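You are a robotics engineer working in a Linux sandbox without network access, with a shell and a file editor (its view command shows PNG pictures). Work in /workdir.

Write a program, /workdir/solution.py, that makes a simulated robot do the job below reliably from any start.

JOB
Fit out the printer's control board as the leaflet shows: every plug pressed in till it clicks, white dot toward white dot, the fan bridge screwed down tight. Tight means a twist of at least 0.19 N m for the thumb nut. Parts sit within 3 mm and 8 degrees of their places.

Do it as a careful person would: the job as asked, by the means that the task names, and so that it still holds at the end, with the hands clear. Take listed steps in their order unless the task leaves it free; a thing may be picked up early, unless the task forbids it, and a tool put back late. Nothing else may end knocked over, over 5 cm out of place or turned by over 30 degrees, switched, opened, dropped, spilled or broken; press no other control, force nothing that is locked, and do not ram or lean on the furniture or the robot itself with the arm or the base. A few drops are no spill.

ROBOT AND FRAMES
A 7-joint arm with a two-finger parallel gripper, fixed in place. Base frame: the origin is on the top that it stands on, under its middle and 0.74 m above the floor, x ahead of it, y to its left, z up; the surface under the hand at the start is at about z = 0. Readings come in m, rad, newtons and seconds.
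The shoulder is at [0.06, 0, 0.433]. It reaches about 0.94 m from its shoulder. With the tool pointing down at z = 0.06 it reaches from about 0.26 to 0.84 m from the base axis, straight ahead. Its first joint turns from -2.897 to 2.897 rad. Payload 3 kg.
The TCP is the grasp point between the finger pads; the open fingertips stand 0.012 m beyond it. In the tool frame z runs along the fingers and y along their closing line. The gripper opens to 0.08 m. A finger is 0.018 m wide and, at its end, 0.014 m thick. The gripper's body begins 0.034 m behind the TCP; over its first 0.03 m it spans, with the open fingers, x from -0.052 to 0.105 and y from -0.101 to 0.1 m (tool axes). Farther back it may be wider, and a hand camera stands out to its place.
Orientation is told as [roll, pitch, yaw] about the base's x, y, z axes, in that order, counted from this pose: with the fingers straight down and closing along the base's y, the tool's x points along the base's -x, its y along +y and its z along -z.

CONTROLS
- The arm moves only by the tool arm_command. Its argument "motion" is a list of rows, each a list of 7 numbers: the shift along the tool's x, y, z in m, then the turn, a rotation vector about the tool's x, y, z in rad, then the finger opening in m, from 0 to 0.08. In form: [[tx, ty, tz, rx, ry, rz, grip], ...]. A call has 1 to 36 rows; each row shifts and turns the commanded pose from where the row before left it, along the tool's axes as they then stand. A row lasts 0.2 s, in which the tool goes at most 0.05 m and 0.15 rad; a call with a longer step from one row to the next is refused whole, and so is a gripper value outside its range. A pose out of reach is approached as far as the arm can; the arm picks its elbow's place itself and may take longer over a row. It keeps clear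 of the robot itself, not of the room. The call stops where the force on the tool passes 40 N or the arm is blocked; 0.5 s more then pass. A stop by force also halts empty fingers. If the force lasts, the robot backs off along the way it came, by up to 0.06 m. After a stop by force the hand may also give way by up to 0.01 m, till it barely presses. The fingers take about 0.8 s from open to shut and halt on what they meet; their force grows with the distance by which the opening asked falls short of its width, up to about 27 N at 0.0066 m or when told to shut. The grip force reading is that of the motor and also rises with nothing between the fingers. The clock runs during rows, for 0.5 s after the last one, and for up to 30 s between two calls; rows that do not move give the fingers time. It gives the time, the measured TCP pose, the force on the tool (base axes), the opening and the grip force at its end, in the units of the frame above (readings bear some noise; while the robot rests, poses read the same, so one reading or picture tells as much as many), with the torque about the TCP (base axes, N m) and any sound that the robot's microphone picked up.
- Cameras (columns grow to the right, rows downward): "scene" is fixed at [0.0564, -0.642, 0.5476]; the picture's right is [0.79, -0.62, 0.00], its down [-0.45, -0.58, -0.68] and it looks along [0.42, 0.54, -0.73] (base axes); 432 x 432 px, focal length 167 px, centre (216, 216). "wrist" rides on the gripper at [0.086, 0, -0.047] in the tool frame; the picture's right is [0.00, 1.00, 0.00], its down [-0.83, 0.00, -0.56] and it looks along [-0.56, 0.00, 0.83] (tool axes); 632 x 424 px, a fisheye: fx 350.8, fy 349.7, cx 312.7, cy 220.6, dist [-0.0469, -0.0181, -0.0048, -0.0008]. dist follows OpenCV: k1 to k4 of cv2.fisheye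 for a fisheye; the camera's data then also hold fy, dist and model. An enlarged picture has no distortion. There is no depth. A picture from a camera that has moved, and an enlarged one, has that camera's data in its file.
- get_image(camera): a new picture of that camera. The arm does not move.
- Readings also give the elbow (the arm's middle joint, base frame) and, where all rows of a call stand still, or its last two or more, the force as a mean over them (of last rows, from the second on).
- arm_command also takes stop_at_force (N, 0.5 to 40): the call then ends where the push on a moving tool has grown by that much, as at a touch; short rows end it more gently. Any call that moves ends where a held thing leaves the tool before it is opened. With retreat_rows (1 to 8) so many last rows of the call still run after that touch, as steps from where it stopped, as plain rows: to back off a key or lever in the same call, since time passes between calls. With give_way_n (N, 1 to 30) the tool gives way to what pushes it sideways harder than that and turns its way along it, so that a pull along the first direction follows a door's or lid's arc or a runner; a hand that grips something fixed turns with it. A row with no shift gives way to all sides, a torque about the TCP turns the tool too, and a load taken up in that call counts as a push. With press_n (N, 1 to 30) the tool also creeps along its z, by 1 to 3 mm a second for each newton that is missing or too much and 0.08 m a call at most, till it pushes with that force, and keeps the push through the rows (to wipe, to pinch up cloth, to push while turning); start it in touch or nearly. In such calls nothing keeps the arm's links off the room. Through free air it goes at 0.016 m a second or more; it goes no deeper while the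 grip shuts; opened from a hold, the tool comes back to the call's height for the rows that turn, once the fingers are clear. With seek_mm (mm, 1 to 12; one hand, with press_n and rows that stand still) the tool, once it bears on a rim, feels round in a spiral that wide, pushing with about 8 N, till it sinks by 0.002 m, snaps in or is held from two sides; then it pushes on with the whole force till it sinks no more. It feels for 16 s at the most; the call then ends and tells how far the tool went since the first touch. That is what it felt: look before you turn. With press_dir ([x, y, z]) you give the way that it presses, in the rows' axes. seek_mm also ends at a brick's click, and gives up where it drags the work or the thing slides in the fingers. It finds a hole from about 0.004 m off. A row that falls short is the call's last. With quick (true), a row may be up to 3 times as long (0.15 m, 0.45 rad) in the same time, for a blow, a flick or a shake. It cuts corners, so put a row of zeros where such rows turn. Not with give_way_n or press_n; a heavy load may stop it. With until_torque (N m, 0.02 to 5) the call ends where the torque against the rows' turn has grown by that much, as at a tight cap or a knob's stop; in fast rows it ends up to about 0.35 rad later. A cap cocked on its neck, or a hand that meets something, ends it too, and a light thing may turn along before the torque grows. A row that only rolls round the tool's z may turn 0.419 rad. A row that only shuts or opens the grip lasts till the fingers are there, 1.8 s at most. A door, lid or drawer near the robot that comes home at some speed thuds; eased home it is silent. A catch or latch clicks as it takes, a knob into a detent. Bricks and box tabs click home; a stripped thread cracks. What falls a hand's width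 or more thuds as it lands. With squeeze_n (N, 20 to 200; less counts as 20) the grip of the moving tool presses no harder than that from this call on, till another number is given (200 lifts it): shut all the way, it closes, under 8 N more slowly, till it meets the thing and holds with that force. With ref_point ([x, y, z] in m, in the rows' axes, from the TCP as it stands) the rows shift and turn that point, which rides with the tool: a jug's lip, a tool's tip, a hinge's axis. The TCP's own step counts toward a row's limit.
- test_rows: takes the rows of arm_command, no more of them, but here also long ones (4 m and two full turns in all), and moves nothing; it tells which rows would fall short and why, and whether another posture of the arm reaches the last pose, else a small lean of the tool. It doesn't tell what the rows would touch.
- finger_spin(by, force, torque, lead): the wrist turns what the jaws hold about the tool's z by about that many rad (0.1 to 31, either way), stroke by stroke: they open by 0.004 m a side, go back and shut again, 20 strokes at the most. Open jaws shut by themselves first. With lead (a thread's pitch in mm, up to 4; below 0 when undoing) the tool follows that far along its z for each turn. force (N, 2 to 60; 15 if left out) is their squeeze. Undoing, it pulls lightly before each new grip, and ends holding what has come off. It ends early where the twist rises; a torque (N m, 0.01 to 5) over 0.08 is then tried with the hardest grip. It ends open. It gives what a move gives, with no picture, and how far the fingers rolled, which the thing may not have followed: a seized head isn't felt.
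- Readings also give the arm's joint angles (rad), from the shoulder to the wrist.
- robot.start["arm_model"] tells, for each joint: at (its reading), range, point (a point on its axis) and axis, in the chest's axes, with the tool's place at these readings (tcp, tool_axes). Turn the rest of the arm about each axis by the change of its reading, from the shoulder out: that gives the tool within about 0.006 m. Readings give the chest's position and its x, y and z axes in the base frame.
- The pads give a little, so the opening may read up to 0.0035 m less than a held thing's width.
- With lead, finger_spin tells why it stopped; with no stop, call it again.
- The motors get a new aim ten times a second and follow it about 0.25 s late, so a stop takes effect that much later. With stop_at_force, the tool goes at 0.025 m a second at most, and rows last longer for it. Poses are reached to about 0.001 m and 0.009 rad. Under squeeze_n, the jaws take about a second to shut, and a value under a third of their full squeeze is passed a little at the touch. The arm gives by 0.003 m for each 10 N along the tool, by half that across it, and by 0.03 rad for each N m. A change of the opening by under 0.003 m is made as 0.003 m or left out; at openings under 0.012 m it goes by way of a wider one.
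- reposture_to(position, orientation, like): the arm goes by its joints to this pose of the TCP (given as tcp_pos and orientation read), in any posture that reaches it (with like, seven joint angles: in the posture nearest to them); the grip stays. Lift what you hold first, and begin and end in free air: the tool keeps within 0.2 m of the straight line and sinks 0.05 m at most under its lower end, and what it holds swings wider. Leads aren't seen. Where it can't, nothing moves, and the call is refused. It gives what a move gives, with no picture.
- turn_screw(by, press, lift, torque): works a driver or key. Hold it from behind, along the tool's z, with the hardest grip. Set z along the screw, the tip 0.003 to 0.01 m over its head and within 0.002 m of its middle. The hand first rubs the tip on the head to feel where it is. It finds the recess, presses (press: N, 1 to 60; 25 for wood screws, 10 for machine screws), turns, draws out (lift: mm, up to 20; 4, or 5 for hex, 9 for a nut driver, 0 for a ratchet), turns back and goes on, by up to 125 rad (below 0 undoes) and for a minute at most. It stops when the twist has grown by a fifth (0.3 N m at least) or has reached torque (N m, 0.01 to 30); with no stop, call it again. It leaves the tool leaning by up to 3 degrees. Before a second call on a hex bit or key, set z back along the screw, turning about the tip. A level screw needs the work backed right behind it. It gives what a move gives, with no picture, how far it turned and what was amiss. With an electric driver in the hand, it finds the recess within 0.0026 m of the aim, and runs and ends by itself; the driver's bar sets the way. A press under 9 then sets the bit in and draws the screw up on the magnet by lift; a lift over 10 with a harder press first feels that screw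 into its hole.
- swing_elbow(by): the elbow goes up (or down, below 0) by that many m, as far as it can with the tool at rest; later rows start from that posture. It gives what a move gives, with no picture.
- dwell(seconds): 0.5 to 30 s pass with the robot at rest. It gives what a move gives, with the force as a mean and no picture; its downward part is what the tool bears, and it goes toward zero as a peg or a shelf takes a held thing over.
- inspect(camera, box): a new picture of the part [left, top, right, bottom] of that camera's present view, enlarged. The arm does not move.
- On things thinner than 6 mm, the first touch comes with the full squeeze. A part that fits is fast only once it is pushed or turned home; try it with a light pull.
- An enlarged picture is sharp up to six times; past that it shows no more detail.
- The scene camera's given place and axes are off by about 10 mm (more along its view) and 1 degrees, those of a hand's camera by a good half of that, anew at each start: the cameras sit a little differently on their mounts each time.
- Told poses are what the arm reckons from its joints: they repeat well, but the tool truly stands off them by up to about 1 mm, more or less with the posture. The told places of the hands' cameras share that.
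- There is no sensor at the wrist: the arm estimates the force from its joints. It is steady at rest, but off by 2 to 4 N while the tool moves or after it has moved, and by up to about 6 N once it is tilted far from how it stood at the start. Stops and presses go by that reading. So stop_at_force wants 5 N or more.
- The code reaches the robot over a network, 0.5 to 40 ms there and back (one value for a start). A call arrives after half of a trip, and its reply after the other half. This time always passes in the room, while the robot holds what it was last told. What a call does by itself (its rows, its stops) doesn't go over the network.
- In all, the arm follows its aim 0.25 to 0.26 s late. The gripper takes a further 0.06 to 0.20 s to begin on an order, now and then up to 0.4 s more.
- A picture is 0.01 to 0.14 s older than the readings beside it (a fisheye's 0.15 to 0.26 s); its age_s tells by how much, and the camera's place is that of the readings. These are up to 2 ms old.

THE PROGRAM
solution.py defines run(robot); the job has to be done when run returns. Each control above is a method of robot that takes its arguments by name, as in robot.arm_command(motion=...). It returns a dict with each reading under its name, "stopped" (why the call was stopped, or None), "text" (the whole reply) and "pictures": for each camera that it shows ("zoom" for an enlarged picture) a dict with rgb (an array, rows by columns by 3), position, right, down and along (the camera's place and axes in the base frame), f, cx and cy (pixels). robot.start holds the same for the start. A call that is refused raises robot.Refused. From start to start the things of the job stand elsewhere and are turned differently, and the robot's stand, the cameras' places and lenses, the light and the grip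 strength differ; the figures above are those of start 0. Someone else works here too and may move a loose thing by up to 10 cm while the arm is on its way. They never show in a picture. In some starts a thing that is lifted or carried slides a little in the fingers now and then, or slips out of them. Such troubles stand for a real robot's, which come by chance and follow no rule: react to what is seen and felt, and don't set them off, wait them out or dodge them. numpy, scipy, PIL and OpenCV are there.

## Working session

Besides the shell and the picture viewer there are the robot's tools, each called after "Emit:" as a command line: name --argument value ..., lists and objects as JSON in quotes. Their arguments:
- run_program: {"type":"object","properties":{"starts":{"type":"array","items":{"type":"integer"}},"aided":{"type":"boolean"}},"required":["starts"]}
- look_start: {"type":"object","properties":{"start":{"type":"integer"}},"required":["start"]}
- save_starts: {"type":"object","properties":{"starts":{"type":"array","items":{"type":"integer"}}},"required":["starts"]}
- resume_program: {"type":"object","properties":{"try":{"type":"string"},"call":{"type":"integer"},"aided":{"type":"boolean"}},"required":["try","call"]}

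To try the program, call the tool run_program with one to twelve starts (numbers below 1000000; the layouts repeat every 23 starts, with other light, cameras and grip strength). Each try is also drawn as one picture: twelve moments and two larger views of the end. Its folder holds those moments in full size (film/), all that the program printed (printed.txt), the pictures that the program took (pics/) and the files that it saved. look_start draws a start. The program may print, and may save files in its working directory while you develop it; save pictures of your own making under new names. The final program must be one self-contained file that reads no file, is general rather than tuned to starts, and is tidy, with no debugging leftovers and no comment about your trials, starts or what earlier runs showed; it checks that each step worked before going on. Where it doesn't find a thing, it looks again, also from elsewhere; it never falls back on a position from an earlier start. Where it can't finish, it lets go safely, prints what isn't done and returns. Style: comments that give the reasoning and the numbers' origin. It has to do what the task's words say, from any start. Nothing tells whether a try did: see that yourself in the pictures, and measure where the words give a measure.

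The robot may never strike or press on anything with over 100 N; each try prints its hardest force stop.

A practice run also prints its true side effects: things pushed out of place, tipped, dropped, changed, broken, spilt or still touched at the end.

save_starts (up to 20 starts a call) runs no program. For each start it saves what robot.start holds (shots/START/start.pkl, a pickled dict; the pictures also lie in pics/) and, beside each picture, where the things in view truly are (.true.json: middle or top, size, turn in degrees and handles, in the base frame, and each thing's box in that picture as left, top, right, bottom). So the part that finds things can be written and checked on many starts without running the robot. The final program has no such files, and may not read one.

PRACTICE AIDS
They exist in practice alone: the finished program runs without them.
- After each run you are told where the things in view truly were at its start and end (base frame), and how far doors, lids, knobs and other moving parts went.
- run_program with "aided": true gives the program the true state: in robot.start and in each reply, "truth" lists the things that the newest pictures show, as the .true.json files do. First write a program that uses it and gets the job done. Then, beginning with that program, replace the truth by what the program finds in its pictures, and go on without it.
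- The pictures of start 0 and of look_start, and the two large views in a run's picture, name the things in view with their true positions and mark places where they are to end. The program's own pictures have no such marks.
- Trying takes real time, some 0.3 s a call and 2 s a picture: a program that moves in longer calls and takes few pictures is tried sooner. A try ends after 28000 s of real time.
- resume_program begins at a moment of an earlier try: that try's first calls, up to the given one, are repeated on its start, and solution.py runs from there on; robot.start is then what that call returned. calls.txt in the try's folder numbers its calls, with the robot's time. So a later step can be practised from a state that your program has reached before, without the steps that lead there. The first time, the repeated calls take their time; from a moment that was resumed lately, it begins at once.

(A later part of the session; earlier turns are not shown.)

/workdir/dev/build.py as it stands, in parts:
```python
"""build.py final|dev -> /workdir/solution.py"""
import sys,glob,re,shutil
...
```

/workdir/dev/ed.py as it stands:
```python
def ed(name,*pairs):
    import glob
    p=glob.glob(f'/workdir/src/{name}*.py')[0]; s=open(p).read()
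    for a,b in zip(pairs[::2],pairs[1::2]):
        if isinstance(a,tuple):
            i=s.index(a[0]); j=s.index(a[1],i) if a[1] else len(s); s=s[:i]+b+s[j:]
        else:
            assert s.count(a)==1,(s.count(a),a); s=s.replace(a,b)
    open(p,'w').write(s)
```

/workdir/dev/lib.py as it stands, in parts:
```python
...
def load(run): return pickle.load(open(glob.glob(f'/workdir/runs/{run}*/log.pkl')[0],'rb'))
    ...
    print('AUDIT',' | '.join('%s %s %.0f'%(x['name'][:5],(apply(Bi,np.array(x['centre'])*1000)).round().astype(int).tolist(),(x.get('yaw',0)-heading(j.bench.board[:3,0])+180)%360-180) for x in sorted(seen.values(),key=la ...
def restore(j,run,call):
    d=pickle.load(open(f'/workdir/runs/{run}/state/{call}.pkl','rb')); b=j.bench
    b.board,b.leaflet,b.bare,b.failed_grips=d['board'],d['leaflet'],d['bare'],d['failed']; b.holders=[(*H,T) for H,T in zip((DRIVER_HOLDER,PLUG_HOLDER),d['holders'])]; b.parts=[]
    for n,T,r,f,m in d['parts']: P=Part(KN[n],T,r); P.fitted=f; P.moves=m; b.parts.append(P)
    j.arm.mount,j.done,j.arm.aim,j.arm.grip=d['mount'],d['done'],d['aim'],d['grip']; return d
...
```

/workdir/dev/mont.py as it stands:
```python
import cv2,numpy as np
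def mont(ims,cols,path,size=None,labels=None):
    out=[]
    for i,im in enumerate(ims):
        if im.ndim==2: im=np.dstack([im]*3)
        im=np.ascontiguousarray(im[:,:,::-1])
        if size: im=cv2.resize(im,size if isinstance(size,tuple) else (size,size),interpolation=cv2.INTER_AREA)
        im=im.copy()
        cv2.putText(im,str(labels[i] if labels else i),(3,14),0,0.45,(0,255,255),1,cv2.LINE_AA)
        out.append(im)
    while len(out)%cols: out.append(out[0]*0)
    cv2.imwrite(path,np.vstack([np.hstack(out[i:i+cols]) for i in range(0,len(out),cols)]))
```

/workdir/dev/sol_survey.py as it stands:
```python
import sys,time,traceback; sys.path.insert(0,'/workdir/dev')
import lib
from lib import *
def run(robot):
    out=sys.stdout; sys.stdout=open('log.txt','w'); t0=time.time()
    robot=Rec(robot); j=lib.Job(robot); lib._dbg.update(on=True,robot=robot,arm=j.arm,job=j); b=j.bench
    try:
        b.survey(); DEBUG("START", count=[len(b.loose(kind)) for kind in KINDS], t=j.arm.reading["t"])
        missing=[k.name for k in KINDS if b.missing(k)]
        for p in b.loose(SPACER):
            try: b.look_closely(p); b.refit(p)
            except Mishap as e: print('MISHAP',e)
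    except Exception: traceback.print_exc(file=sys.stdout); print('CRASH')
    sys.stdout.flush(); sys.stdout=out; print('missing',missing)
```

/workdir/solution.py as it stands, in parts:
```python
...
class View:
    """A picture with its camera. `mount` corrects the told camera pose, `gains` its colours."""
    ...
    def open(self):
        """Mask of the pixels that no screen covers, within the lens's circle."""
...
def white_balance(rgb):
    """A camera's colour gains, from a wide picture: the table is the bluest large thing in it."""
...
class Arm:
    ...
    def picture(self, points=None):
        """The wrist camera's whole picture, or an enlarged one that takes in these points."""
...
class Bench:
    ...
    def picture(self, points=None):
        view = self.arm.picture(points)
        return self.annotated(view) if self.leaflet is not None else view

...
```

View /workdir/pics/a.jpg

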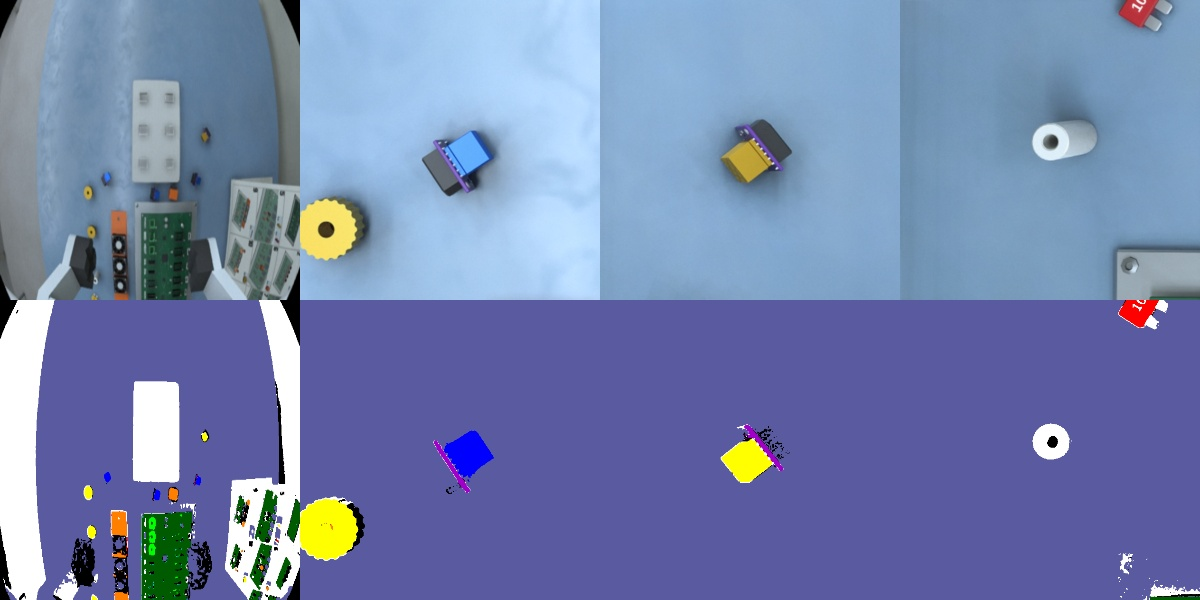

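```bash
cd /workdir; sed -n 225,275p src/p7*.py; grep -n "def finger_shape" -A16 src/p*.py; grep -n "def pad_shape" -A12 src/p*.py; ls shots | wc -l; ls shots | tr '\n' ' '; cat runs/055_start158/pics/000_wrist.json
```

```text
            self.reposture(q, goal if q is stops[-1] else forward(q)[0])

    def reposture(self, q, T, halvings=2):
        """Go by the joints to the posture q, which has the tool at T; where that is refused, by halves or by rows."""
        R, self.aim = T[:3, :3] @ FINGERS_DOWN, T
        angles = [math.atan2(R[2, 1], R[2, 2]), -math.asin(np.clip(R[2, 0], -1, 1)), math.atan2(R[1, 0], R[0, 0])]
        try:
            stopped = self.call("reposture_to", position=(T[:3, 3] / 1000).tolist(), orientation=angles,
                                like=q.tolist())
        except NoWay:
            if halvings:
                middle = (self.joints + q) / 2
                self.reposture(middle, forward(middle)[0], halvings - 1)
                return self.reposture(q, T, halvings - 1)
            stopped = self.line(T, 15, stop_at_force=2 * TOUCH)
        if stopped:
            raise Mishap(stopped)

    def sight(self, tool=None):
        """The wrist camera at this tool pose, as a view that is good for its geometry only."""
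        view = copy.copy(self.wide)
        view.told = (self.pose if tool is None else tool) @ CAMERA
        view.remount(self.mount)
        return view

    def picture(self, points=None):
        """The wrist camera's whole picture, or an enlarged one that takes in these points."""
        if points is None:
            picture = self.robot.get_image(camera="wrist")["pictures"]["wrist"]
        else:
            pixels, size = self.sight().project(points), self.wide.size
            middle = np.clip((pixels.min(0) + pixels.max(0)) / 2, 20, size - 20)
            half = max(np.ptp(pixels, axis=0).max() / 2, 0.42 * size[0] / SHARPEST)
            window = np.r_[np.maximum(middle - half, 0), np.minimum(middle + half, size)].round().astype(int)
            picture = self.robot.inspect(camera="wrist", box=window.tolist())["pictures"]["zoom"]
        view = View(picture, self.mount, self.wide.gains)
        view.truth = self.robot.truth  # DEBUG
        view.screens = [(finger_shape(round(self.width)), self.pose)]
        return view
src/p4_things.py:161:def finger_shape(opening):
src/p4_things.py-162-    """The fingers as they hide things from the wrist camera (tool frame)."""
src/p4_things.py-163-    solids = []
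src/p4_things.py-164-    for side in (-1, 1):
src/p4_things.py-165-        y = side * (opening / 2 + 7)
src/p4_things.py-166-        solids += [("any", block(19, 15, -7, 12.8, 0, y)),
src/p4_things.py-167-                   ("any", stack((outline(21, 10, 0, y + side * 4), -7), (outline(23, 18, 0, y + side * 13), -34)))]
src/p4_things.py-168-    return Shape(solids, spacing=50)
src/p4_things.py-169-
src/p4_things.py-170-
src/p4_things.py-171-def pad_shape(opening):
src/p4_things.py-172-    """The black finger pads, which show wider on the camera's side; a filler covers their grooved faces."""
src/p4_things.py-173-    return Shape([("black", block(w, d, -4.75, 10.73, x, side * (opening + d) / 2))
src/p4_things.py-174-                  for w, d, x in ((17.5, 8.35, -0.05), (0.1, 9.37, 8.75)) for side in (-1, 1)], 0.6,
src/p4_things.py-175-                 [("any", block(18, 2, -5, 11, 0, side * (opening / 2 + 0.7))) for side in (-1, 1)])
src/p4_things.py:171:def pad_shape(opening):
src/p4_things.py-172-    """The black finger pads, which show wider on the camera's side; a filler covers their grooved faces."""
src/p4_things.py-173-    return Shape([("black", block(w, d, -4.75, 10.73, x, side * (opening + d) / 2))
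src/p4_things.py-174-                  for w, d, x in ((17.5, 8.35, -0.05), (0.1, 9.37, 8.75)) for side in (-1, 1)], 0.6,
src/p4_things.py-175-                 [("any", block(18, 2, -5, 11, 0, side * (opening / 2 + 0.7))) for side in (-1, 1)])
26
0 1 10 11 12 13 14 15 16 17 18 19 2 20 21 22 23 24 3 4 46 5 6 7 8 9 {"position": [0.3736, -0.154, 0.3682], "right": [-0.0019, 1.0, 0.0008], "down": [0.8247, 0.0011, 0.5656], "along": [0.5656, 0.0018, -0.8247], "f": 350.8, "cx": 312.7, "cy": 220.6, "fy": 349.7, "dist": [-0.0469, -0.0181, -0.0048, -0.0008], "model": "fisheye", "age_s": 0.2}
```

```bash
cd /workdir && cmp solution.py dev/final_v4.py && echo same; grep -n "self.wide" src/p*.py; cd dev && cat > t_wb0.py <<'EOF'
from lib import *
fs={}
for f in sorted(glob.glob('/workdir/runs/0[3-5]*_start*/pics/000_wrist.png'))+sorted(glob.glob('/workdir/shots/*/pics/000_wrist.png')):
    s=f.split('/')[3].split('start')[-1]
    if s.isdigit(): fs.setdefault(int(s),f)
print(len(fs),sorted(fs))
sel=[158,148,149,150,151,152,153,154,155,156,157,159]
ims=[cv2.putText(cv2.resize(cv2.imread(fs[s]),(316,212),interpolation=cv2.INTER_AREA),str(s),(130,20),0,.6,(0,0,255),2) for s in sel]
cv2.imwrite('/workdir/pics/a.jpg',np.vstack([np.hstack(ims[i:i+4]) for i in range(0,12,4)]))
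for s in sel: print(s,white_balance(cv2.imread(fs[s])[:,:,::-1]))
EOF
python t_wb0.py
```

```text
same
src/p7_arm.py:35:        self.wide = View(robot.start["pictures"]["wrist"])
src/p7_arm.py:245:        view = copy.copy(self.wide)
src/p7_arm.py:255:            pixels, size = self.sight().project(points), self.wide.size
src/p7_arm.py:260:        view = View(picture, self.mount, self.wide.gains)
103 [0, 1, 2, 3, 4, 5, 6, 7, 8, 9, 10, 11, 12, 13, 14, 15, 16, 17, 18, 19, 20, 21, 22, 23, 24, 26, 27, 29, 30, 31, 35, 36, 37, 38, 39, 40, 41, 42, 43, 44, 45, 46, 69, 100, 101, 102, 103, 104, 105, 106, 107, 108, 109, 110, 111, 112, 113, 114, 115, 116, 117, 118, 119, 120, 121, 122, 123, 124, 125, 126, 127, 128, 129, 130, 131, 132, 133, 134, 135, 136, 137, 138, 139, 140, 141, 142, 143, 144, 145, 146, 147, 148, 149, 150, 151, 152, 153, 154, 155, 156, 157, 158, 159]
158 [0.94 1.   1.1 ]
148 [0.98 1.   1.09]
149 [0.98 1.   1.08]
150 [0.93 1.   1.12]
151 [0.9  1.   1.11]
152 [0.94 1.   1.11]
153 [0.98 1.   1.08]
154 [0.98 1.   1.07]
155 [0.95 1.   1.1 ]
156 [0.95 1.   1.05]
157 [0.95 1.   1.08]
159 [0.92 1.   1.08]
```

View /workdir/pics/a.jpg

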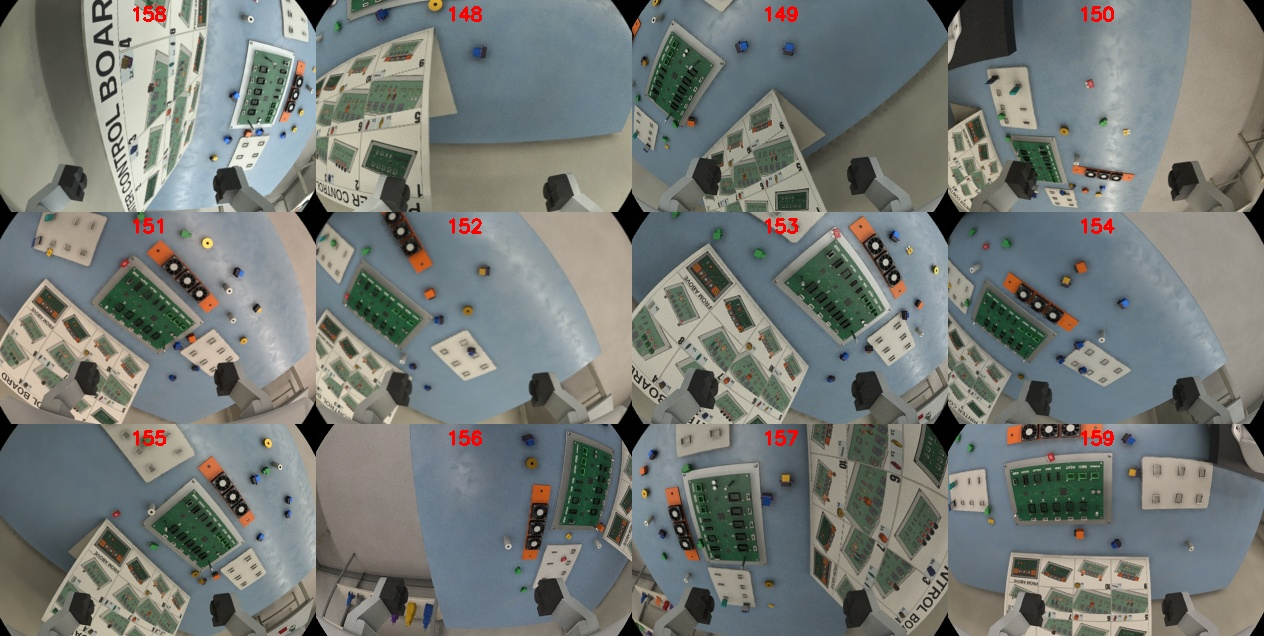

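```bash
cd /workdir/dev && cat > t_wb1.py <<'EOF'
from lib import *
runs={}
for d in sorted(glob.glob('/workdir/runs/0[3-5]*_start*')):
    fs=sorted(glob.glob(d+'/pics/*_wrist.png'),key=lambda f:int(os.path.basename(f).split('_')[0]))
    if len(fs)>5 and open(d+'/solution.py').read().find('restore(')<0: runs.setdefault(int(d.split('start')[1]),fs)
print(len(runs))
for s,fs in sorted(runs.items()):
    d=os.path.dirname(os.path.dirname(fs[0]))
    fs=[f for f in fs if json.load(open(f[:-4]+'.json'))['position'][2]>0.3 or '000_' in f][:8]
    g=[white_balance(cv2.imread(f)[:,:,::-1]) for f in fs]; r=np.array([x[2]/x[0] for x in g])
    im=cv2.imread(fs[0])[:,:,::-1].astype(float); f=np.median(np.vstack([im[400:420,75:105].reshape(-1,3),im[400:420,520:550].reshape(-1,3)]),0)
    print(s,s%23,'start/later %.3f'%(r[0]/np.median(r[1:])),r,'finger B/R now %.2f later %.2f'%(f[2]/f[0]*r[0],f[2]/f[0]*np.median(r[1:])))
EOF
python t_wb1.py | sort -k4 -n | awk 'NR<8 || NR%4==0 || NR>72'
```

```text
58
29 6 start/later 0.972 [1.19 1.21 1.23 1.21 1.22 1.22 1.22 1.2 ] finger B/R now 1.07 later 1.10
100 8 start/later 0.987 [1.06 1.07 1.07 1.06 1.07 1.07 1.06 1.08] finger B/R now 1.00 later 1.02
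102 10 start/later 0.991 [1.06 1.06 1.08 1.06 1.09] finger B/R now 0.91 later 0.92
69 0 start/later 0.991 [0.98 0.98 0.99 0.98 0.98 0.99 0.98 0.98] finger B/R now 1.00 later 1.01
126 11 start/later 0.992 [1.14 1.15 1.16 1.14 1.16 1.15 1.16 1.15] finger B/R now 1.05 later 1.06
114 22 start/later 0.993 [1.09 1.09 1.11 1.09 1.09 1.11 1.09 1.1 ] finger B/R now 1.06 later 1.07
155 17 start/later 0.993 [1.16 1.17 1.16 1.16 1.16 1.18 1.17 1.16] finger B/R now 1.08 later 1.09
122 7 start/later 0.996 [1.13 1.13 1.15 1.13 1.14 1.13 1.15 1.14] finger B/R now 1.08 later 1.08
159 21 start/later 0.996 [1.17 1.16 1.19 1.17 1.19 1.18] finger B/R now 1.08 later 1.08
145 7 start/later 0.997 [1.06 1.06 1.07 1.05 1.07 1.06] finger B/R now 1.05 later 1.05
113 21 start/later 1.001 [0.75 0.74 0.76 0.74 0.74 0.75 0.75 0.75] finger B/R now 1.07 later 1.07
119 4 start/later 1.002 [1.07 1.07 1.07 1.07 1.07 1.06] finger B/R now 1.09 later 1.09
120 5 start/later 1.003 [1.04 1.02 1.05 1.02 1.04 1.03 1.04 1.05] finger B/R now 1.08 later 1.08
128 13 start/later 1.005 [0.94 0.94 0.94 0.92 0.93 0.93] finger B/R now 1.09 later 1.09
116 1 start/later 1.007 [1.08 1.07 1.08 1.08 1.08 1.08 1.08 1.07] finger B/R now 1.08 later 1.08
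108 16 start/later 1.012 [1.21 1.21 1.19 1.19 1.19 1.19 1.2  1.21] finger B/R now 1.07 later 1.05
109 17 start/later 1.014 [1.09 1.08 1.09 1.07 1.07 1.07 1.07] finger B/R now 1.00 later 0.99
115 0 start/later 1.021 [1.15 1.12 1.14 1.13 1.14 1.11] finger B/R now 1.01 later 0.98
112 20 start/later 1.034 [1.24 1.21 1.22 1.2  1.21 1.2  1.19 1.2 ] finger B/R now 1.10 later 1.06
```

```bash
cd /workdir/dev && python t_wb1.py | sort -k4 -n | tail -7; sed -n 22,45p ../src/p7*.py
```

```text
124 9 start/later 1.021 [1.07 1.04 1.04 1.06 1.04 1.06 1.05 1.06] finger B/R now 1.07 later 1.05
150 12 start/later 1.023 [1.21 1.18 1.18 1.18 1.19 1.17] finger B/R now 1.07 later 1.04
43 20 start/later 1.031 [1.01 0.98 0.98 0.98 0.98 0.98 0.98 1.01] finger B/R now 1.10 later 1.07
112 20 start/later 1.034 [1.24 1.21 1.22 1.2  1.21 1.2  1.19 1.2 ] finger B/R now 1.10 later 1.06
135 20 start/later 1.040 [1.21 1.16 1.17 1.15 1.16 1.17] finger B/R now 1.07 later 1.03
104 12 start/later 1.045 [1.23 1.17 1.15 1.17 1.14 1.18 1.18 1.17] finger B/R now 1.09 later 1.04
158 20 start/later 1.115 [1.18 1.07 1.04 1.06 1.04 1.06 1.06 1.04] finger B/R now 1.17 later 1.05
    """A part can't be found, or can't be got at."""


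class Arm:
    def __init__(self, robot):
        self.robot = robot
        self.reading = robot.start
        self.aim = self.pose                # the commanded pose, from which rows count
        self.grip = min(self.width, 80)     # the commanded opening
        self.load = np.zeros((0, 16))       # boxes of what is held, in the tool frame
        self.mount = np.eye(4)
        self.heard = ""
        self.obstacles = lambda: np.vstack([TABLE, STAND])
        self.wide = View(robot.start["pictures"]["wrist"])

    @property
    def pose(self):
        roll, pitch, yaw = self.reading["orientation"]
        return pose(turn(yaw * Z) @ turn(pitch * Y) @ turn(roll * X) @ FINGERS_DOWN,
                    1000 * np.array(self.reading["tcp_pos"]))

    @property
    def joints(self):
        return np.array(self.reading["joint angles"])
```

```bash
cd /workdir/dev && python - <<'EOF'
from ed import ed
ed('p7','''        self.wide = View(robot.start["pictures"]["wrist"])
''','''        self.wide = View(robot.start["pictures"]["wrist"])
        self.balances = [self.wide.gains]   # from all wide pictures, as glare on the table can spoil a single one
''','''            picture = self.robot.get_image(camera="wrist")["pictures"]["wrist"]
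''','''            picture = self.robot.get_image(camera="wrist")["pictures"]["wrist"]
            self.balances.append(white_balance(picture["rgb"]))
''','View(picture, self.mount, self.wide.gains)','View(picture, self.mount, np.median(self.balances, axis=0))')
EOF
cd .. && cp dev/sol_survey.py solution.py; grep -n balances src/p7*.py
```

```text
36:        self.balances = [self.wide.gains]   # from all wide pictures, as glare on the table can spoil a single one
255:            self.balances.append(white_balance(picture["rgb"]))
262:        view = View(picture, self.mount, np.median(self.balances, axis=0))
```

Emit:
run_program --starts '[158,1009,1032,1055,1001,1024,1047,1000,1002,1003,1004,1005]' --aided true

```text
start 158: the program ran to its end; ended at 68 s after 53 calls; force stops 0; side effects: none; picture: runs/057_start158/film.png
truly, at the start (base frame, m): fan bridge middle [0.55, 0.282, 0.007], turned -180.0 degrees; white spacer middle [0.519, 0.354, 0.017], turned -41.0 degrees; white spacer middle [0.368, 0.044, 0.017], turned -54.0 degrees; blue motor driver middle [0.694, 0.183, 0.008], turned -103.0 degrees; blue motor driver middle [0.72, 0.07, 0.008], turned -110.0 degrees; blue motor driver middle [0.721, 0.315, 0.008], turned -56.0 degrees; blue motor driver middle [0.57, 0.049, 0.008], turned 136.0 degrees; gold motor driver middle [0.804, 0.043, 0.008], turned 129.0 degrees; green terminal plug middle [0.35, 0.398, 0.008], turned 27.0 degrees; green terminal plug middle [0.175, 0.186, 0.008], turned -153.0 degrees; green terminal plug middle [0.282, 0.378, 0.008], turned 103.0 degrees; red fuse middle [0.308, 0.075, 0.003], turned 58.0 degrees; yellow fuse middle [0.453, 0.372, 0.003], turned -27.0 degrees; orange relay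 middle [0.698, 0.134, 0.009], turned -9.0 degrees; wireless module middle [0.22, 0.181, 0.026], turned -172.0 degrees; teal firmware stick middle [0.234, 0.254, 0.027], turned -172.0 degrees
truly, at the end (base frame, m): fan bridge middle [0.55, 0.282, 0.007], turned -180.0 degrees; white spacer middle [0.519, 0.354, 0.017], turned -41.0 degrees; white spacer middle [0.368, 0.044, 0.017], turned -54.0 degrees; blue motor driver middle [0.694, 0.183, 0.008], turned -103.0 degrees; blue motor driver middle [0.72, 0.07, 0.008], turned -110.0 degrees; blue motor driver middle [0.721, 0.315, 0.008], turned -56.0 degrees; blue motor driver middle [0.57, 0.049, 0.008], turned 136.0 degrees; green terminal plug middle [0.35, 0.398, 0.008], turned 27.0 degrees; green terminal plug middle [0.175, 0.186, 0.008], turned -153.0 degrees; green terminal plug middle [0.282, 0.378, 0.008], turned 103.0 degrees; red fuse middle [0.308, 0.075, 0.003], turned 58.0 degrees; yellow fuse middle [0.453, 0.372, 0.003], turned -27.0 degrees; orange relay middle [0.698, 0.134, 0.009], turned -9.0 degrees; wireless module middle [0.22, 0.181, 0.026], turned -172.0 degrees; teal firmware stick middle [0.234, 0.254, 0.027], turned -172.0 degrees; thumb nut middle [0.693, 0.367, 0.007], turned 142.0 degrees
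missing []

start 1009: the program ran to its end; ended at 71 s after 58 calls; force stops 0; side effects: none; picture: runs/057_start1009/film.png
truly, at the start (base frame, m): fan bridge middle [0.55, 0.282, 0.007], turned 180.0 degrees; white spacer middle [0.519, 0.353, 0.017], turned -41.0 degrees; white spacer middle [0.369, 0.044, 0.017], turned -54.0 degrees; blue motor driver middle [0.694, 0.183, 0.008], turned -103.0 degrees; blue motor driver middle [0.72, 0.07, 0.008], turned -110.0 degrees; blue motor driver middle [0.721, 0.314, 0.008], turned -56.0 degrees; blue motor driver middle [0.57, 0.049, 0.008], turned 136.0 degrees; gold motor driver middle [0.804, 0.042, 0.008], turned 129.0 degrees; green terminal plug middle [0.351, 0.398, 0.008], turned 27.0 degrees; green terminal plug middle [0.176, 0.186, 0.008], turned -153.0 degrees; green terminal plug middle [0.282, 0.378, 0.008], turned 103.0 degrees; red fuse middle [0.308, 0.075, 0.003], turned 58.0 degrees; yellow fuse middle [0.453, 0.372, 0.003], turned -27.0 degrees; orange relay middle [0.698, 0.134, 0.009], turned -9.0 degrees; wireless module middle [0.22, 0.181, 0.026], turned -172.0 degrees; teal firmware stick middle [0.234, 0.254, 0.027], turned -172.0 degrees
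truly, at the end (base frame, m): fan bridge middle [0.55, 0.282, 0.007], turned 180.0 degrees; white spacer middle [0.519, 0.353, 0.017], turned -41.0 degrees; blue motor driver middle [0.694, 0.183, 0.008], turned -103.0 degrees; blue motor driver middle [0.72, 0.07, 0.008], turned -110.0 degrees; blue motor driver middle [0.721, 0.314, 0.008], turned -56.0 degrees; gold motor driver middle [0.804, 0.042, 0.008], turned 129.0 degrees; green terminal plug middle [0.351, 0.398, 0.008], turned 27.0 degrees; green terminal plug middle [0.176, 0.186, 0.008], turned -153.0 degrees; green terminal plug middle [0.282, 0.378, 0.008], turned 103.0 degrees; yellow fuse middle [0.453, 0.372, 0.003], turned -27.0 degrees; orange relay middle [0.698, 0.134, 0.009], turned -9.0 degrees; wireless module middle [0.22, 0.181, 0.026], turned -172.0 degrees; teal firmware stick middle [0.234, 0.254, 0.027], turned -172.0 degrees; thumb nut middle [0.693, 0.367, 0.007], turned 142.0 degrees; thumb nut middle [0.617, 0.362, 0.007], turned 66.0 degrees; plug holder middle [0.284, 0.226, 0.006], turned -172.0 degrees
missing []

start 1032: the program ran to its end; ended at 72 s after 55 calls; force stops 0; side effects: none; picture: runs/057_start1032/film.png
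truly, at the start (base frame, m): fan bridge middle [0.55, 0.282, 0.007], turned -180.0 degrees; white spacer middle [0.519, 0.354, 0.017], turned -41.0 degrees; white spacer middle [0.368, 0.044, 0.017], turned -54.0 degrees; blue motor driver middle [0.694, 0.183, 0.008], turned -103.0 degrees; blue motor driver middle [0.72, 0.07, 0.008], turned -110.0 degrees; blue motor driver middle [0.721, 0.315, 0.008], turned -56.0 degrees; blue motor driver middle [0.57, 0.049, 0.008], turned 136.0 degrees; gold motor driver middle [0.804, 0.043, 0.008], turned 129.0 degrees; green terminal plug middle [0.35, 0.398, 0.008], turned 27.0 degrees; green terminal plug middle [0.175, 0.186, 0.008], turned -153.0 degrees; green terminal plug middle [0.282, 0.378, 0.008], turned 103.0 degrees; red fuse middle [0.308, 0.075, 0.003], turned 58.0 degrees; yellow fuse middle [0.453, 0.372, 0.003], turned -27.0 degrees; orange relay middle [0.698, 0.134, 0.009], turned -9.0 degrees; wireless module middle [0.22, 0.181, 0.026], turned -172.0 degrees; teal firmware stick middle [0.234, 0.254, 0.027], turned -172.0 degrees
truly, at the end (base frame, m): fan bridge middle [0.55, 0.282, 0.007], turned -180.0 degrees; white spacer middle [0.519, 0.354, 0.017], turned -41.0 degrees; blue motor driver middle [0.694, 0.183, 0.008], turned -103.0 degrees; blue motor driver middle [0.72, 0.07, 0.008], turned -110.0 degrees; blue motor driver middle [0.721, 0.315, 0.008], turned -56.0 degrees; gold motor driver middle [0.804, 0.043, 0.008], turned 129.0 degrees; green terminal plug middle [0.35, 0.398, 0.008], turned 27.0 degrees; green terminal plug middle [0.175, 0.186, 0.008], turned -153.0 degrees; green terminal plug middle [0.282, 0.378, 0.008], turned 103.0 degrees; yellow fuse middle [0.453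, 0.372, 0.003], turned -27.0 degrees; orange relay middle [0.698, 0.134, 0.009], turned -9.0 degrees; wireless module middle [0.22, 0.181, 0.026], turned -172.0 degrees; teal firmware stick middle [0.234, 0.254, 0.027], turned -172.0 degrees; thumb nut middle [0.693, 0.367, 0.007], turned 142.0 degrees; thumb nut middle [0.616, 0.362, 0.007], turned 66.0 degrees; plug holder middle [0.284, 0.226, 0.006], turned -172.0 degrees
missing []

start 1055: the program ran to its end; ended at 73 s after 63 calls; force stops 0; side effects: none; picture: runs/057_start1055/film.png
truly, at the start (base frame, m): fan bridge middle [0.55, 0.282, 0.007], turned -180.0 degrees; white spacer middle [0.519, 0.354, 0.017], turned -41.0 degrees; white spacer middle [0.368, 0.044, 0.017], turned -54.0 degrees; blue motor driver middle [0.694, 0.183, 0.008], turned -103.0 degrees; blue motor driver middle [0.72, 0.07, 0.008], turned -110.0 degrees; blue motor driver middle [0.721, 0.315, 0.008], turned -56.0 degrees; blue motor driver middle [0.57, 0.049, 0.008], turned 136.0 degrees; gold motor driver middle [0.804, 0.043, 0.008], turned 129.0 degrees; green terminal plug middle [0.35, 0.398, 0.008], turned 27.0 degrees; green terminal plug middle [0.175, 0.186, 0.008], turned -153.0 degrees; green terminal plug middle [0.282, 0.378, 0.008], turned 103.0 degrees; red fuse middle [0.308, 0.075, 0.003], turned 58.0 degrees; yellow fuse middle [0.453, 0.372, 0.003], turned -27.0 degrees; orange relay middle [0.698, 0.134, 0.009], turned -9.0 degrees; wireless module middle [0.22, 0.181, 0.026], turned -172.0 degrees; teal firmware stick middle [0.234, 0.254, 0.027], turned -172.0 degrees
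truly, at the end (base frame, m): fan bridge middle [0.55, 0.282, 0.007], turned -180.0 degrees; white spacer middle [0.519, 0.354, 0.017], turned -41.0 degrees; white spacer middle [0.368, 0.044, 0.017], turned -54.0 degrees; blue motor driver middle [0.694, 0.183, 0.008], turned -103.0 degrees; blue motor driver middle [0.72, 0.07, 0.008], turned -110.0 degrees; blue motor driver middle [0.721, 0.315, 0.008], turned -56.0 degrees; gold motor driver middle [0.804, 0.043, 0.008], turned 129.0 degrees; green terminal plug middle [0.35, 0.398, 0.008], turned 27.0 degrees; green terminal plug middle [0.175, 0.186, 0.008], turned -153.0 degrees; green terminal plug middle [0.282, 0.378, 0.008], turned 103.0 degrees; yellow fuse middle [0.453, 0.372, 0.003], turned -27.0 degrees; orange relay middle [0.698, 0.134, 0.009], turned -9.0 degrees; wireless module middle [0.22, 0.181, 0.026], turned -172.0 degrees; teal firmware stick middle [0.234, 0.254, 0.027], turned -172.0 degrees; thumb nut middle [0.693, 0.367, 0.007], turned 142.0 degrees; thumb nut middle [0.616, 0.362, 0.007], turned 66.0 degrees
missing []

start 1001: the program ran to its end; ended at 66 s after 57 calls; force stops 0; side effects: none; picture: runs/057_start1001/film.png
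truly, at the start (base frame, m): fan bridge middle [0.598, 0.378, 0.007], turned 75.0 degrees; white spacer middle [0.725, 0.091, 0.017], turned 126.0 degrees; white spacer middle [0.502, 0.295, 0.017], turned 122.0 degrees; blue motor driver middle [0.828, 0.04, 0.008], turned 103.0 degrees; blue motor driver middle [0.739, 0.206, 0.015], turned -148.0 degrees; blue motor driver middle [0.691, 0.373, 0.008], turned 92.0 degrees; blue motor driver middle [0.778, 0.062, 0.008], turned -36.0 degrees; gold motor driver middle [0.683, 0.255, 0.008], turned -127.0 degrees; green terminal plug middle [0.359, 0.379, 0.008], turned 148.0 degrees; green terminal plug middle [0.339, 0.087, 0.014], turned 108.0 degrees; green terminal plug middle [0.431, 0.074, 0.012], turned 38.0 degrees; red fuse middle [0.255, 0.346, 0.003], turned -72.0 degrees; yellow fuse middle [0.398, 0.442, 0.003], turned 96.0 degrees; orange relay middle [0.715, 0.305, 0.009], turned 31.0 degrees; wireless module middle [0.221, 0.101, 0.026], turned 176.0 degrees; teal firmware stick middle [0.25, 0.169, 0.027], turned 176.0 degrees
truly, at the end (base frame, m): fan bridge middle [0.598, 0.378, 0.007], turned 75.0 degrees; white spacer middle [0.725, 0.091, 0.017], turned 126.0 degrees; white spacer middle [0.502, 0.295, 0.017], turned 122.0 degrees; blue motor driver middle [0.739, 0.206, 0.015], turned -148.0 degrees; gold motor driver middle [0.683, 0.255, 0.008], turned -127.0 degrees; green terminal plug middle [0.359, 0.379, 0.008], turned 148.0 degrees; green terminal plug middle [0.339, 0.087, 0.014], turned 108.0 degrees; green terminal plug middle [0.431, 0.074, 0.012], turned 38.0 degrees; red fuse middle [0.255, 0.346, 0.003], turned -72.0 degrees; yellow fuse middle [0.398, 0.442, 0.003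], turned 96.0 degrees; orange relay middle [0.715, 0.305, 0.009], turned 31.0 degrees; teal firmware stick middle [0.25, 0.169, 0.027], turned 176.0 degrees; thumb nut middle [0.745, 0.356, 0.007], turned -153.0 degrees; thumb nut middle [0.389, 0.272, 0.007], turned -69.0 degrees; plug holder middle [0.293, 0.132, 0.006], turned 176.0 degrees; driver holder middle [0.818, 0.186, 0.006], turned 179.0 degrees
missing []

start 1024: the program ran to its end; ended at 68 s after 49 calls; force stops 0; side effects: none; picture: runs/057_start1024/film.png
truly, at the start (base frame, m): fan bridge middle [0.598, 0.378, 0.007], turned 75.0 degrees; white spacer middle [0.725, 0.091, 0.017], turned 126.0 degrees; white spacer middle [0.502, 0.295, 0.017], turned 122.0 degrees; blue motor driver middle [0.828, 0.04, 0.008], turned 103.0 degrees; blue motor driver middle [0.739, 0.206, 0.015], turned -148.0 degrees; blue motor driver middle [0.691, 0.373, 0.008], turned 92.0 degrees; blue motor driver middle [0.778, 0.062, 0.008], turned -36.0 degrees; gold motor driver middle [0.683, 0.255, 0.008], turned -127.0 degrees; green terminal plug middle [0.359, 0.379, 0.008], turned 148.0 degrees; green terminal plug middle [0.339, 0.087, 0.014], turned 108.0 degrees; green terminal plug middle [0.431, 0.074, 0.012], turned 38.0 degrees; red fuse middle [0.255, 0.346, 0.003], turned -72.0 degrees; yellow fuse middle [0.398, 0.442, 0.003], turned 96.0 degrees; orange relay middle [0.715, 0.305, 0.009], turned 31.0 degrees; wireless module middle [0.221, 0.101, 0.026], turned 176.0 degrees; teal firmware stick middle [0.25, 0.169, 0.027], turned 176.0 degrees
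truly, at the end (base frame, m): fan bridge middle [0.598, 0.378, 0.007], turned 75.0 degrees; white spacer middle [0.502, 0.295, 0.017], turned 122.0 degrees; blue motor driver middle [0.739, 0.206, 0.015], turned -148.0 degrees; blue motor driver middle [0.691, 0.373, 0.008], turned 92.0 degrees; gold motor driver middle [0.683, 0.255, 0.008], turned -127.0 degrees; green terminal plug middle [0.359, 0.379, 0.008], turned 148.0 degrees; green terminal plug middle [0.339, 0.087, 0.014], turned 108.0 degrees; green terminal plug middle [0.431, 0.074, 0.012], turned 38.0 degrees; red fuse middle [0.255, 0.346, 0.003], turned -72.0 degrees; yellow fuse middle [0.398, 0.442, 0.003], turned 96.0 degrees; orange relay middle [0.715, 0.305, 0.009], turned 31.0 degrees; thumb nut middle [0.745, 0.356, 0.007], turned -153.0 degrees; thumb nut middle [0.389, 0.272, 0.007], turned -69.0 degrees; plug holder middle [0.293, 0.132, 0.006], turned 176.0 degrees; driver holder middle [0.818, 0.186, 0.006], turned 179.0 degrees; leaflet middle [0.515, -0.124, 0.133], turned 171.0 degrees
missing []

start 1047: the program ran to its end; ended at 66 s after 52 calls; force stops 0; side effects: none; picture: runs/057_start1047/film.png
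truly, at the start (base frame, m): fan bridge middle [0.598, 0.378, 0.007], turned 75.0 degrees; white spacer middle [0.725, 0.091, 0.017], turned 126.0 degrees; white spacer middle [0.502, 0.295, 0.017], turned 122.0 degrees; blue motor driver middle [0.828, 0.04, 0.008], turned 103.0 degrees; blue motor driver middle [0.739, 0.206, 0.015], turned -148.0 degrees; blue motor driver middle [0.691, 0.373, 0.008], turned 92.0 degrees; blue motor driver middle [0.778, 0.062, 0.008], turned -36.0 degrees; gold motor driver middle [0.683, 0.255, 0.008], turned -127.0 degrees; green terminal plug middle [0.359, 0.379, 0.008], turned 148.0 degrees; green terminal plug middle [0.339, 0.087, 0.014], turned 108.0 degrees; green terminal plug middle [0.431, 0.074, 0.012], turned 38.0 degrees; red fuse middle [0.255, 0.346, 0.003], turned -72.0 degrees; yellow fuse middle [0.398, 0.442, 0.003], turned 96.0 degrees; orange relay middle [0.715, 0.305, 0.009], turned 31.0 degrees; wireless module middle [0.221, 0.101, 0.026], turned 176.0 degrees; teal firmware stick middle [0.25, 0.169, 0.027], turned 176.0 degrees
truly, at the end (base frame, m): fan bridge middle [0.598, 0.378, 0.007], turned 75.0 degrees; white spacer middle [0.502, 0.295, 0.017], turned 122.0 degrees; blue motor driver middle [0.739, 0.206, 0.015], turned -148.0 degrees; blue motor driver middle [0.691, 0.373, 0.008], turned 92.0 degrees; gold motor driver middle [0.683, 0.255, 0.008], turned -127.0 degrees; green terminal plug middle [0.359, 0.379, 0.008], turned 148.0 degrees; green terminal plug middle [0.339, 0.087, 0.014], turned 108.0 degrees; green terminal plug middle [0.431, 0.074, 0.012], turned 38.0 degrees; red fuse middle [0.255, 0.346, 0.003], turned -72.0 degrees; yellow fuse middle [0.398, 0.442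, 0.003], turned 96.0 degrees; orange relay middle [0.715, 0.305, 0.009], turned 31.0 degrees; thumb nut middle [0.745, 0.356, 0.007], turned -153.0 degrees; thumb nut middle [0.389, 0.272, 0.007], turned -69.0 degrees; plug holder middle [0.293, 0.132, 0.006], turned 176.0 degrees; driver holder middle [0.818, 0.186, 0.006], turned 179.0 degrees; leaflet middle [0.515, -0.124, 0.133], turned 171.0 degrees
missing []

start 1000: the program ran to its end; ended at 65 s after 54 calls; force stops 0; side effects: none; picture: runs/057_start1000/film.png
truly, at the start (base frame, m): fan bridge middle [0.384, -0.385, 0.007], turned 123.0 degrees; white spacer middle [0.357, -0.189, 0.017], turned -88.0 degrees; white spacer middle [0.515, -0.376, 0.017], turned 102.0 degrees; blue motor driver middle [0.32, -0.103, 0.013], turned -46.0 degrees; blue motor driver middle [0.478, 0.109, 0.008], turned 166.0 degrees; blue motor driver middle [0.345, 0.148, 0.008], turned -154.0 degrees; blue motor driver middle [0.468, 0.017, 0.008], turned 104.0 degrees; gold motor driver middle [0.457, -0.276, 0.008], turned 36.0 degrees; green terminal plug middle [0.567, -0.369, 0.008], turned 131.0 degrees; green terminal plug middle [0.662, -0.224, 0.012], turned -167.0 degrees; green terminal plug middle [0.735, -0.314, 0.008], turned -121.0 degrees; red fuse middle [0.537, -0.503, 0.003], turned -18.0 degrees; yellow fuse middle [0.781, -0.334, 0.003], turned 38.0 degrees; orange relay middle [0.651, -0.158, 0.011], turned 69.0 degrees; wireless module middle [0.78, -0.45, 0.026], turned -42.0 degrees; teal firmware stick middle [0.714, -0.485, 0.027], turned -42.0 degrees
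truly, at the end (base frame, m): fan bridge middle [0.384, -0.385, 0.007], turned 123.0 degrees; white spacer middle [0.357, -0.189, 0.017], turned -88.0 degrees; white spacer middle [0.515, -0.376, 0.017], turned 102.0 degrees; blue motor driver middle [0.32, -0.103, 0.013], turned -46.0 degrees; blue motor driver middle [0.478, 0.109, 0.008], turned 166.0 degrees; blue motor driver middle [0.345, 0.148, 0.008], turned -154.0 degrees; gold motor driver middle [0.457, -0.276, 0.008], turned 36.0 degrees; green terminal plug middle [0.567, -0.369, 0.008], turned 131.0 degrees; green terminal plug middle [0.662, -0.224, 0.012], turned -167.0 degrees; green terminal plug middle [0.735, -0.314, 0.008], turned -121.0 degrees; red fuse middle [0.537, -0.503, 0.003], turned -18.0 degrees; yellow fuse middle [0.781, -0.334, 0.003], turned 38.0 degrees; orange relay middle [0.651, -0.158, 0.011], turned 69.0 degrees; wireless module middle [0.78, -0.45, 0.026], turned -42.0 degrees; teal firmware stick middle [0.714, -0.485, 0.027], turned -42.0 degrees; thumb nut middle [0.303, -0.202, 0.007], turned -151.0 degrees
missing []

start 1002: the program ran to its end; ended at 62 s after 51 calls; force stops 0; side effects: none; picture: runs/057_start1002/film.png
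truly, at the start (base frame, m): fan bridge middle [0.472, 0.235, 0.007], turned -135.0 degrees; white spacer middle [0.485, 0.335, 0.017], turned 26.0 degrees; white spacer middle [0.569, 0.367, 0.017], turned -10.0 degrees; blue motor driver middle [0.675, 0.226, 0.011], turned 73.0 degrees; blue motor driver middle [0.835, 0.221, 0.008], turned -134.0 degrees; blue motor driver middle [0.778, 0.296, 0.012], turned -28.0 degrees; blue motor driver middle [0.444, 0.363, 0.008], turned 78.0 degrees; gold motor driver middle [0.543, 0.451, 0.008], turned 61.0 degrees; green terminal plug middle [0.322, 0.131, 0.008], turned -173.0 degrees; green terminal plug middle [0.363, 0.227, 0.008], turned 76.0 degrees; green terminal plug middle [0.288, 0.297, 0.008], turned -108.0 degrees; red fuse middle [0.435, 0.095, 0.007], turned -128.0 degrees; yellow fuse middle [0.377, -0.107, 0.009], turned -66.0 degrees; orange relay middle [0.647, 0.262, 0.009], turned -47.0 degrees; wireless module middle [0.338, -0.133, 0.026], turned -115.0 degrees; teal firmware stick middle [0.286, -0.081, 0.027], turned -115.0 degrees
truly, at the end (base frame, m): fan bridge middle [0.472, 0.235, 0.007], turned -135.0 degrees; white spacer middle [0.485, 0.335, 0.017], turned 26.0 degrees; white spacer middle [0.569, 0.367, 0.017], turned -10.0 degrees; blue motor driver middle [0.675, 0.226, 0.011], turned 73.0 degrees; blue motor driver middle [0.835, 0.221, 0.008], turned -134.0 degrees; blue motor driver middle [0.778, 0.296, 0.012], turned -28.0 degrees; blue motor driver middle [0.444, 0.363, 0.008], turned 78.0 degrees; gold motor driver middle [0.543, 0.451, 0.008], turned 61.0 degrees; green terminal plug middle [0.322, 0.131, 0.008], turned -173.0 degrees; green terminal plug middle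 [0.363, 0.227, 0.008], turned 76.0 degrees; green terminal plug middle [0.288, 0.297, 0.008], turned -108.0 degrees; red fuse middle [0.435, 0.095, 0.007], turned -128.0 degrees; orange relay middle [0.647, 0.262, 0.009], turned -47.0 degrees; wireless module middle [0.338, -0.133, 0.026], turned -115.0 degrees; teal firmware stick middle [0.286, -0.081, 0.027], turned -115.0 degrees; thumb nut middle [0.661, 0.439, 0.007], turned 48.0 degrees
missing []

start 1003: the program ran to its end; ended at 65 s after 53 calls; force stops 0; side effects: none; picture: runs/057_start1003/film.png
truly, at the start (base frame, m): fan bridge middle [0.292, 0.169, 0.007], turned 26.0 degrees; white spacer middle [0.67, 0.105, 0.017], turned -138.0 degrees; white spacer middle [0.223, -0.273, 0.017], turned 42.0 degrees; blue motor driver middle [0.716, 0.125, 0.008], turned -80.0 degrees; blue motor driver middle [0.84, 0.154, 0.008], turned -139.0 degrees; blue motor driver middle [0.632, 0.323, 0.014], turned -14.0 degrees; blue motor driver middle [0.528, 0.24, 0.008], turned -91.0 degrees; gold motor driver middle [0.398, 0.354, 0.008], turned -92.0 degrees; green terminal plug middle [0.265, -0.062, 0.014], turned -146.0 degrees; green terminal plug middle [0.164, 0.041, 0.008], turned -67.0 degrees; green terminal plug middle [0.324, 0.064, 0.008], turned 109.0 degrees; red fuse middle [0.442, -0.049, 0.007], turned -137.0 degrees; yellow fuse middle [0.345, -0.246, 0.003], turned 134.0 degrees; orange relay middle [0.454, 0.226, 0.009], turned 21.0 degrees; wireless module middle [0.265, -0.166, 0.026], turned -135.0 degrees; teal firmware stick middle [0.233, -0.099, 0.027], turned -135.0 degrees
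truly, at the end (base frame, m): fan bridge middle [0.292, 0.169, 0.007], turned 26.0 degrees; white spacer middle [0.223, -0.273, 0.017], turned 42.0 degrees; blue motor driver middle [0.632, 0.323, 0.014], turned -14.0 degrees; blue motor driver middle [0.528, 0.24, 0.008], turned -91.0 degrees; gold motor driver middle [0.398, 0.354, 0.008], turned -92.0 degrees; green terminal plug middle [0.265, -0.062, 0.014], turned -146.0 degrees; green terminal plug middle [0.164, 0.041, 0.008], turned -67.0 degrees; green terminal plug middle [0.324, 0.064, 0.008], turned 109.0 degrees; red fuse middle [0.442, -0.049, 0.007], turned -137.0 degrees; yellow fuse middle [0.345, -0.246, 0.003], turned 134.0 degrees; orange relay middle [0.454, 0.226, 0.009], turned 21.0 degrees; wireless module middle [0.265, -0.166, 0.026], turned -135.0 degrees; teal firmware stick middle [0.233, -0.099, 0.027], turned -135.0 degrees; thumb nut middle [0.5, 0.315, 0.007], turned -83.0 degrees; thumb nut middle [0.199, 0.216, 0.007], turned 172.0 degrees; plug holder middle [0.29, -0.092, 0.006], turned -135.0 degrees
missing []

start 1004: the program ran to its end; ended at 62 s after 52 calls; force stops 0; side effects: none; picture: runs/057_start1004/film.png
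truly, at the start (base frame, m): fan bridge middle [0.472, 0.233, 0.007], turned -135.0 degrees; white spacer middle [0.662, 0.436, 0.017], turned 154.0 degrees; white spacer middle [0.197, 0.206, 0.017], turned -29.0 degrees; blue motor driver middle [0.754, 0.188, 0.008], turned 143.0 degrees; blue motor driver middle [0.606, 0.344, 0.013], turned 146.0 degrees; blue motor driver middle [0.407, 0.253, 0.008], turned 160.0 degrees; blue motor driver middle [0.857, 0.166, 0.008], turned -37.0 degrees; gold motor driver middle [0.725, 0.257, 0.011], turned -36.0 degrees; green terminal plug middle [0.348, -0.227, 0.008], turned -25.0 degrees; green terminal plug middle [0.424, -0.118, 0.008], turned 162.0 degrees; green terminal plug middle [0.475, -0.033, 0.008], turned 64.0 degrees; red fuse middle [0.429, 0.112, 0.007], turned 40.0 degrees; yellow fuse middle [0.428, 0.308, 0.003], turned -130.0 degrees; orange relay middle [0.57, 0.39, 0.009], turned -113.0 degrees; wireless module middle [0.331, -0.075, 0.026], turned -129.0 degrees; teal firmware stick middle [0.292, -0.012, 0.027], turned -129.0 degrees
truly, at the end (base frame, m): fan bridge middle [0.472, 0.233, 0.007], turned -135.0 degrees; white spacer middle [0.662, 0.436, 0.017], turned 154.0 degrees; white spacer middle [0.197, 0.206, 0.017], turned -29.0 degrees; blue motor driver middle [0.407, 0.253, 0.008], turned 160.0 degrees; green terminal plug middle [0.475, -0.033, 0.008], turned 64.0 degrees; red fuse middle [0.429, 0.112, 0.007], turned 40.0 degrees; orange relay middle [0.57, 0.39, 0.009], turned -113.0 degrees; wireless module middle [0.331, -0.075, 0.026], turned -129.0 degrees; teal firmware stick middle [0.292, -0.012, 0.027], turned -129.0 degrees; thumb nut middle [0.455, 0.429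, 0.007], turned -164.0 degrees; thumb nut middle [0.277, 0.094, 0.007], turned 59.0 degrees; plug holder middle [0.348, 0.001, 0.006], turned -129.0 degrees
missing []

start 1005: the program ran to its end; ended at 60 s after 47 calls; force stops 0; side effects: none; picture: runs/057_start1005/film.png
truly, at the start (base frame, m): fan bridge middle [0.426, 0.192, 0.007], turned -132.0 degrees; white spacer middle [0.52, 0.344, 0.017], turned -34.0 degrees; white spacer middle [0.302, 0.021, 0.017], turned 132.0 degrees; blue motor driver middle [0.431, 0.397, 0.008], turned 128.0 degrees; blue motor driver middle [0.661, 0.282, 0.014], turned 121.0 degrees; blue motor driver middle [0.556, 0.281, 0.012], turned -152.0 degrees; blue motor driver middle [0.617, 0.216, 0.01], turned -144.0 degrees; gold motor driver middle [0.373, 0.269, 0.008], turned 154.0 degrees; green terminal plug middle [0.263, 0.134, 0.008], turned 39.0 degrees; green terminal plug middle [0.198, 0.019, 0.008], turned 99.0 degrees; green terminal plug middle [0.4, -0.06, 0.014], turned 79.0 degrees; red fuse middle [0.251, 0.062, 0.003], turned 173.0 degrees; yellow fuse middle [0.332, -0.149, 0.009], turned -62.0 degrees; orange relay middle [0.341, 0.303, 0.009], turned -73.0 degrees; wireless module middle [0.311, -0.199, 0.026], turned -135.0 degrees; teal firmware stick middle [0.279, -0.133, 0.027], turned -135.0 degrees
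truly, at the end (base frame, m): fan bridge middle [0.426, 0.192, 0.007], turned -132.0 degrees; white spacer middle [0.302, 0.021, 0.017], turned 132.0 degrees; gold motor driver middle [0.373, 0.269, 0.008], turned 154.0 degrees; green terminal plug middle [0.263, 0.134, 0.008], turned 39.0 degrees; green terminal plug middle [0.198, 0.019, 0.008], turned 99.0 degrees; green terminal plug middle [0.4, -0.06, 0.014], turned 79.0 degrees; red fuse middle [0.251, 0.062, 0.003], turned 173.0 degrees; yellow fuse middle [0.332, -0.149, 0.009], turned -62.0 degrees; orange relay middle [0.341, 0.303, 0.009], turned -73.0 degrees; wireless module middle [0.311, -0.199, 0.026], turned -135.0 degrees; teal firmware stick middle [0.279, -0.133, 0.027], turned -135.0 degrees; thumb nut middle [0.18, -0.128, 0.007], turned 46.0 degrees; plug holder middle [0.335, -0.125, 0.006], turned -135.0 degrees; leaflet middle [0.605, -0.207, 0.133], turned -143.0 degrees; driver holder middle [0.654, 0.326, 0.006], turned -135.0 degrees
missing []
```

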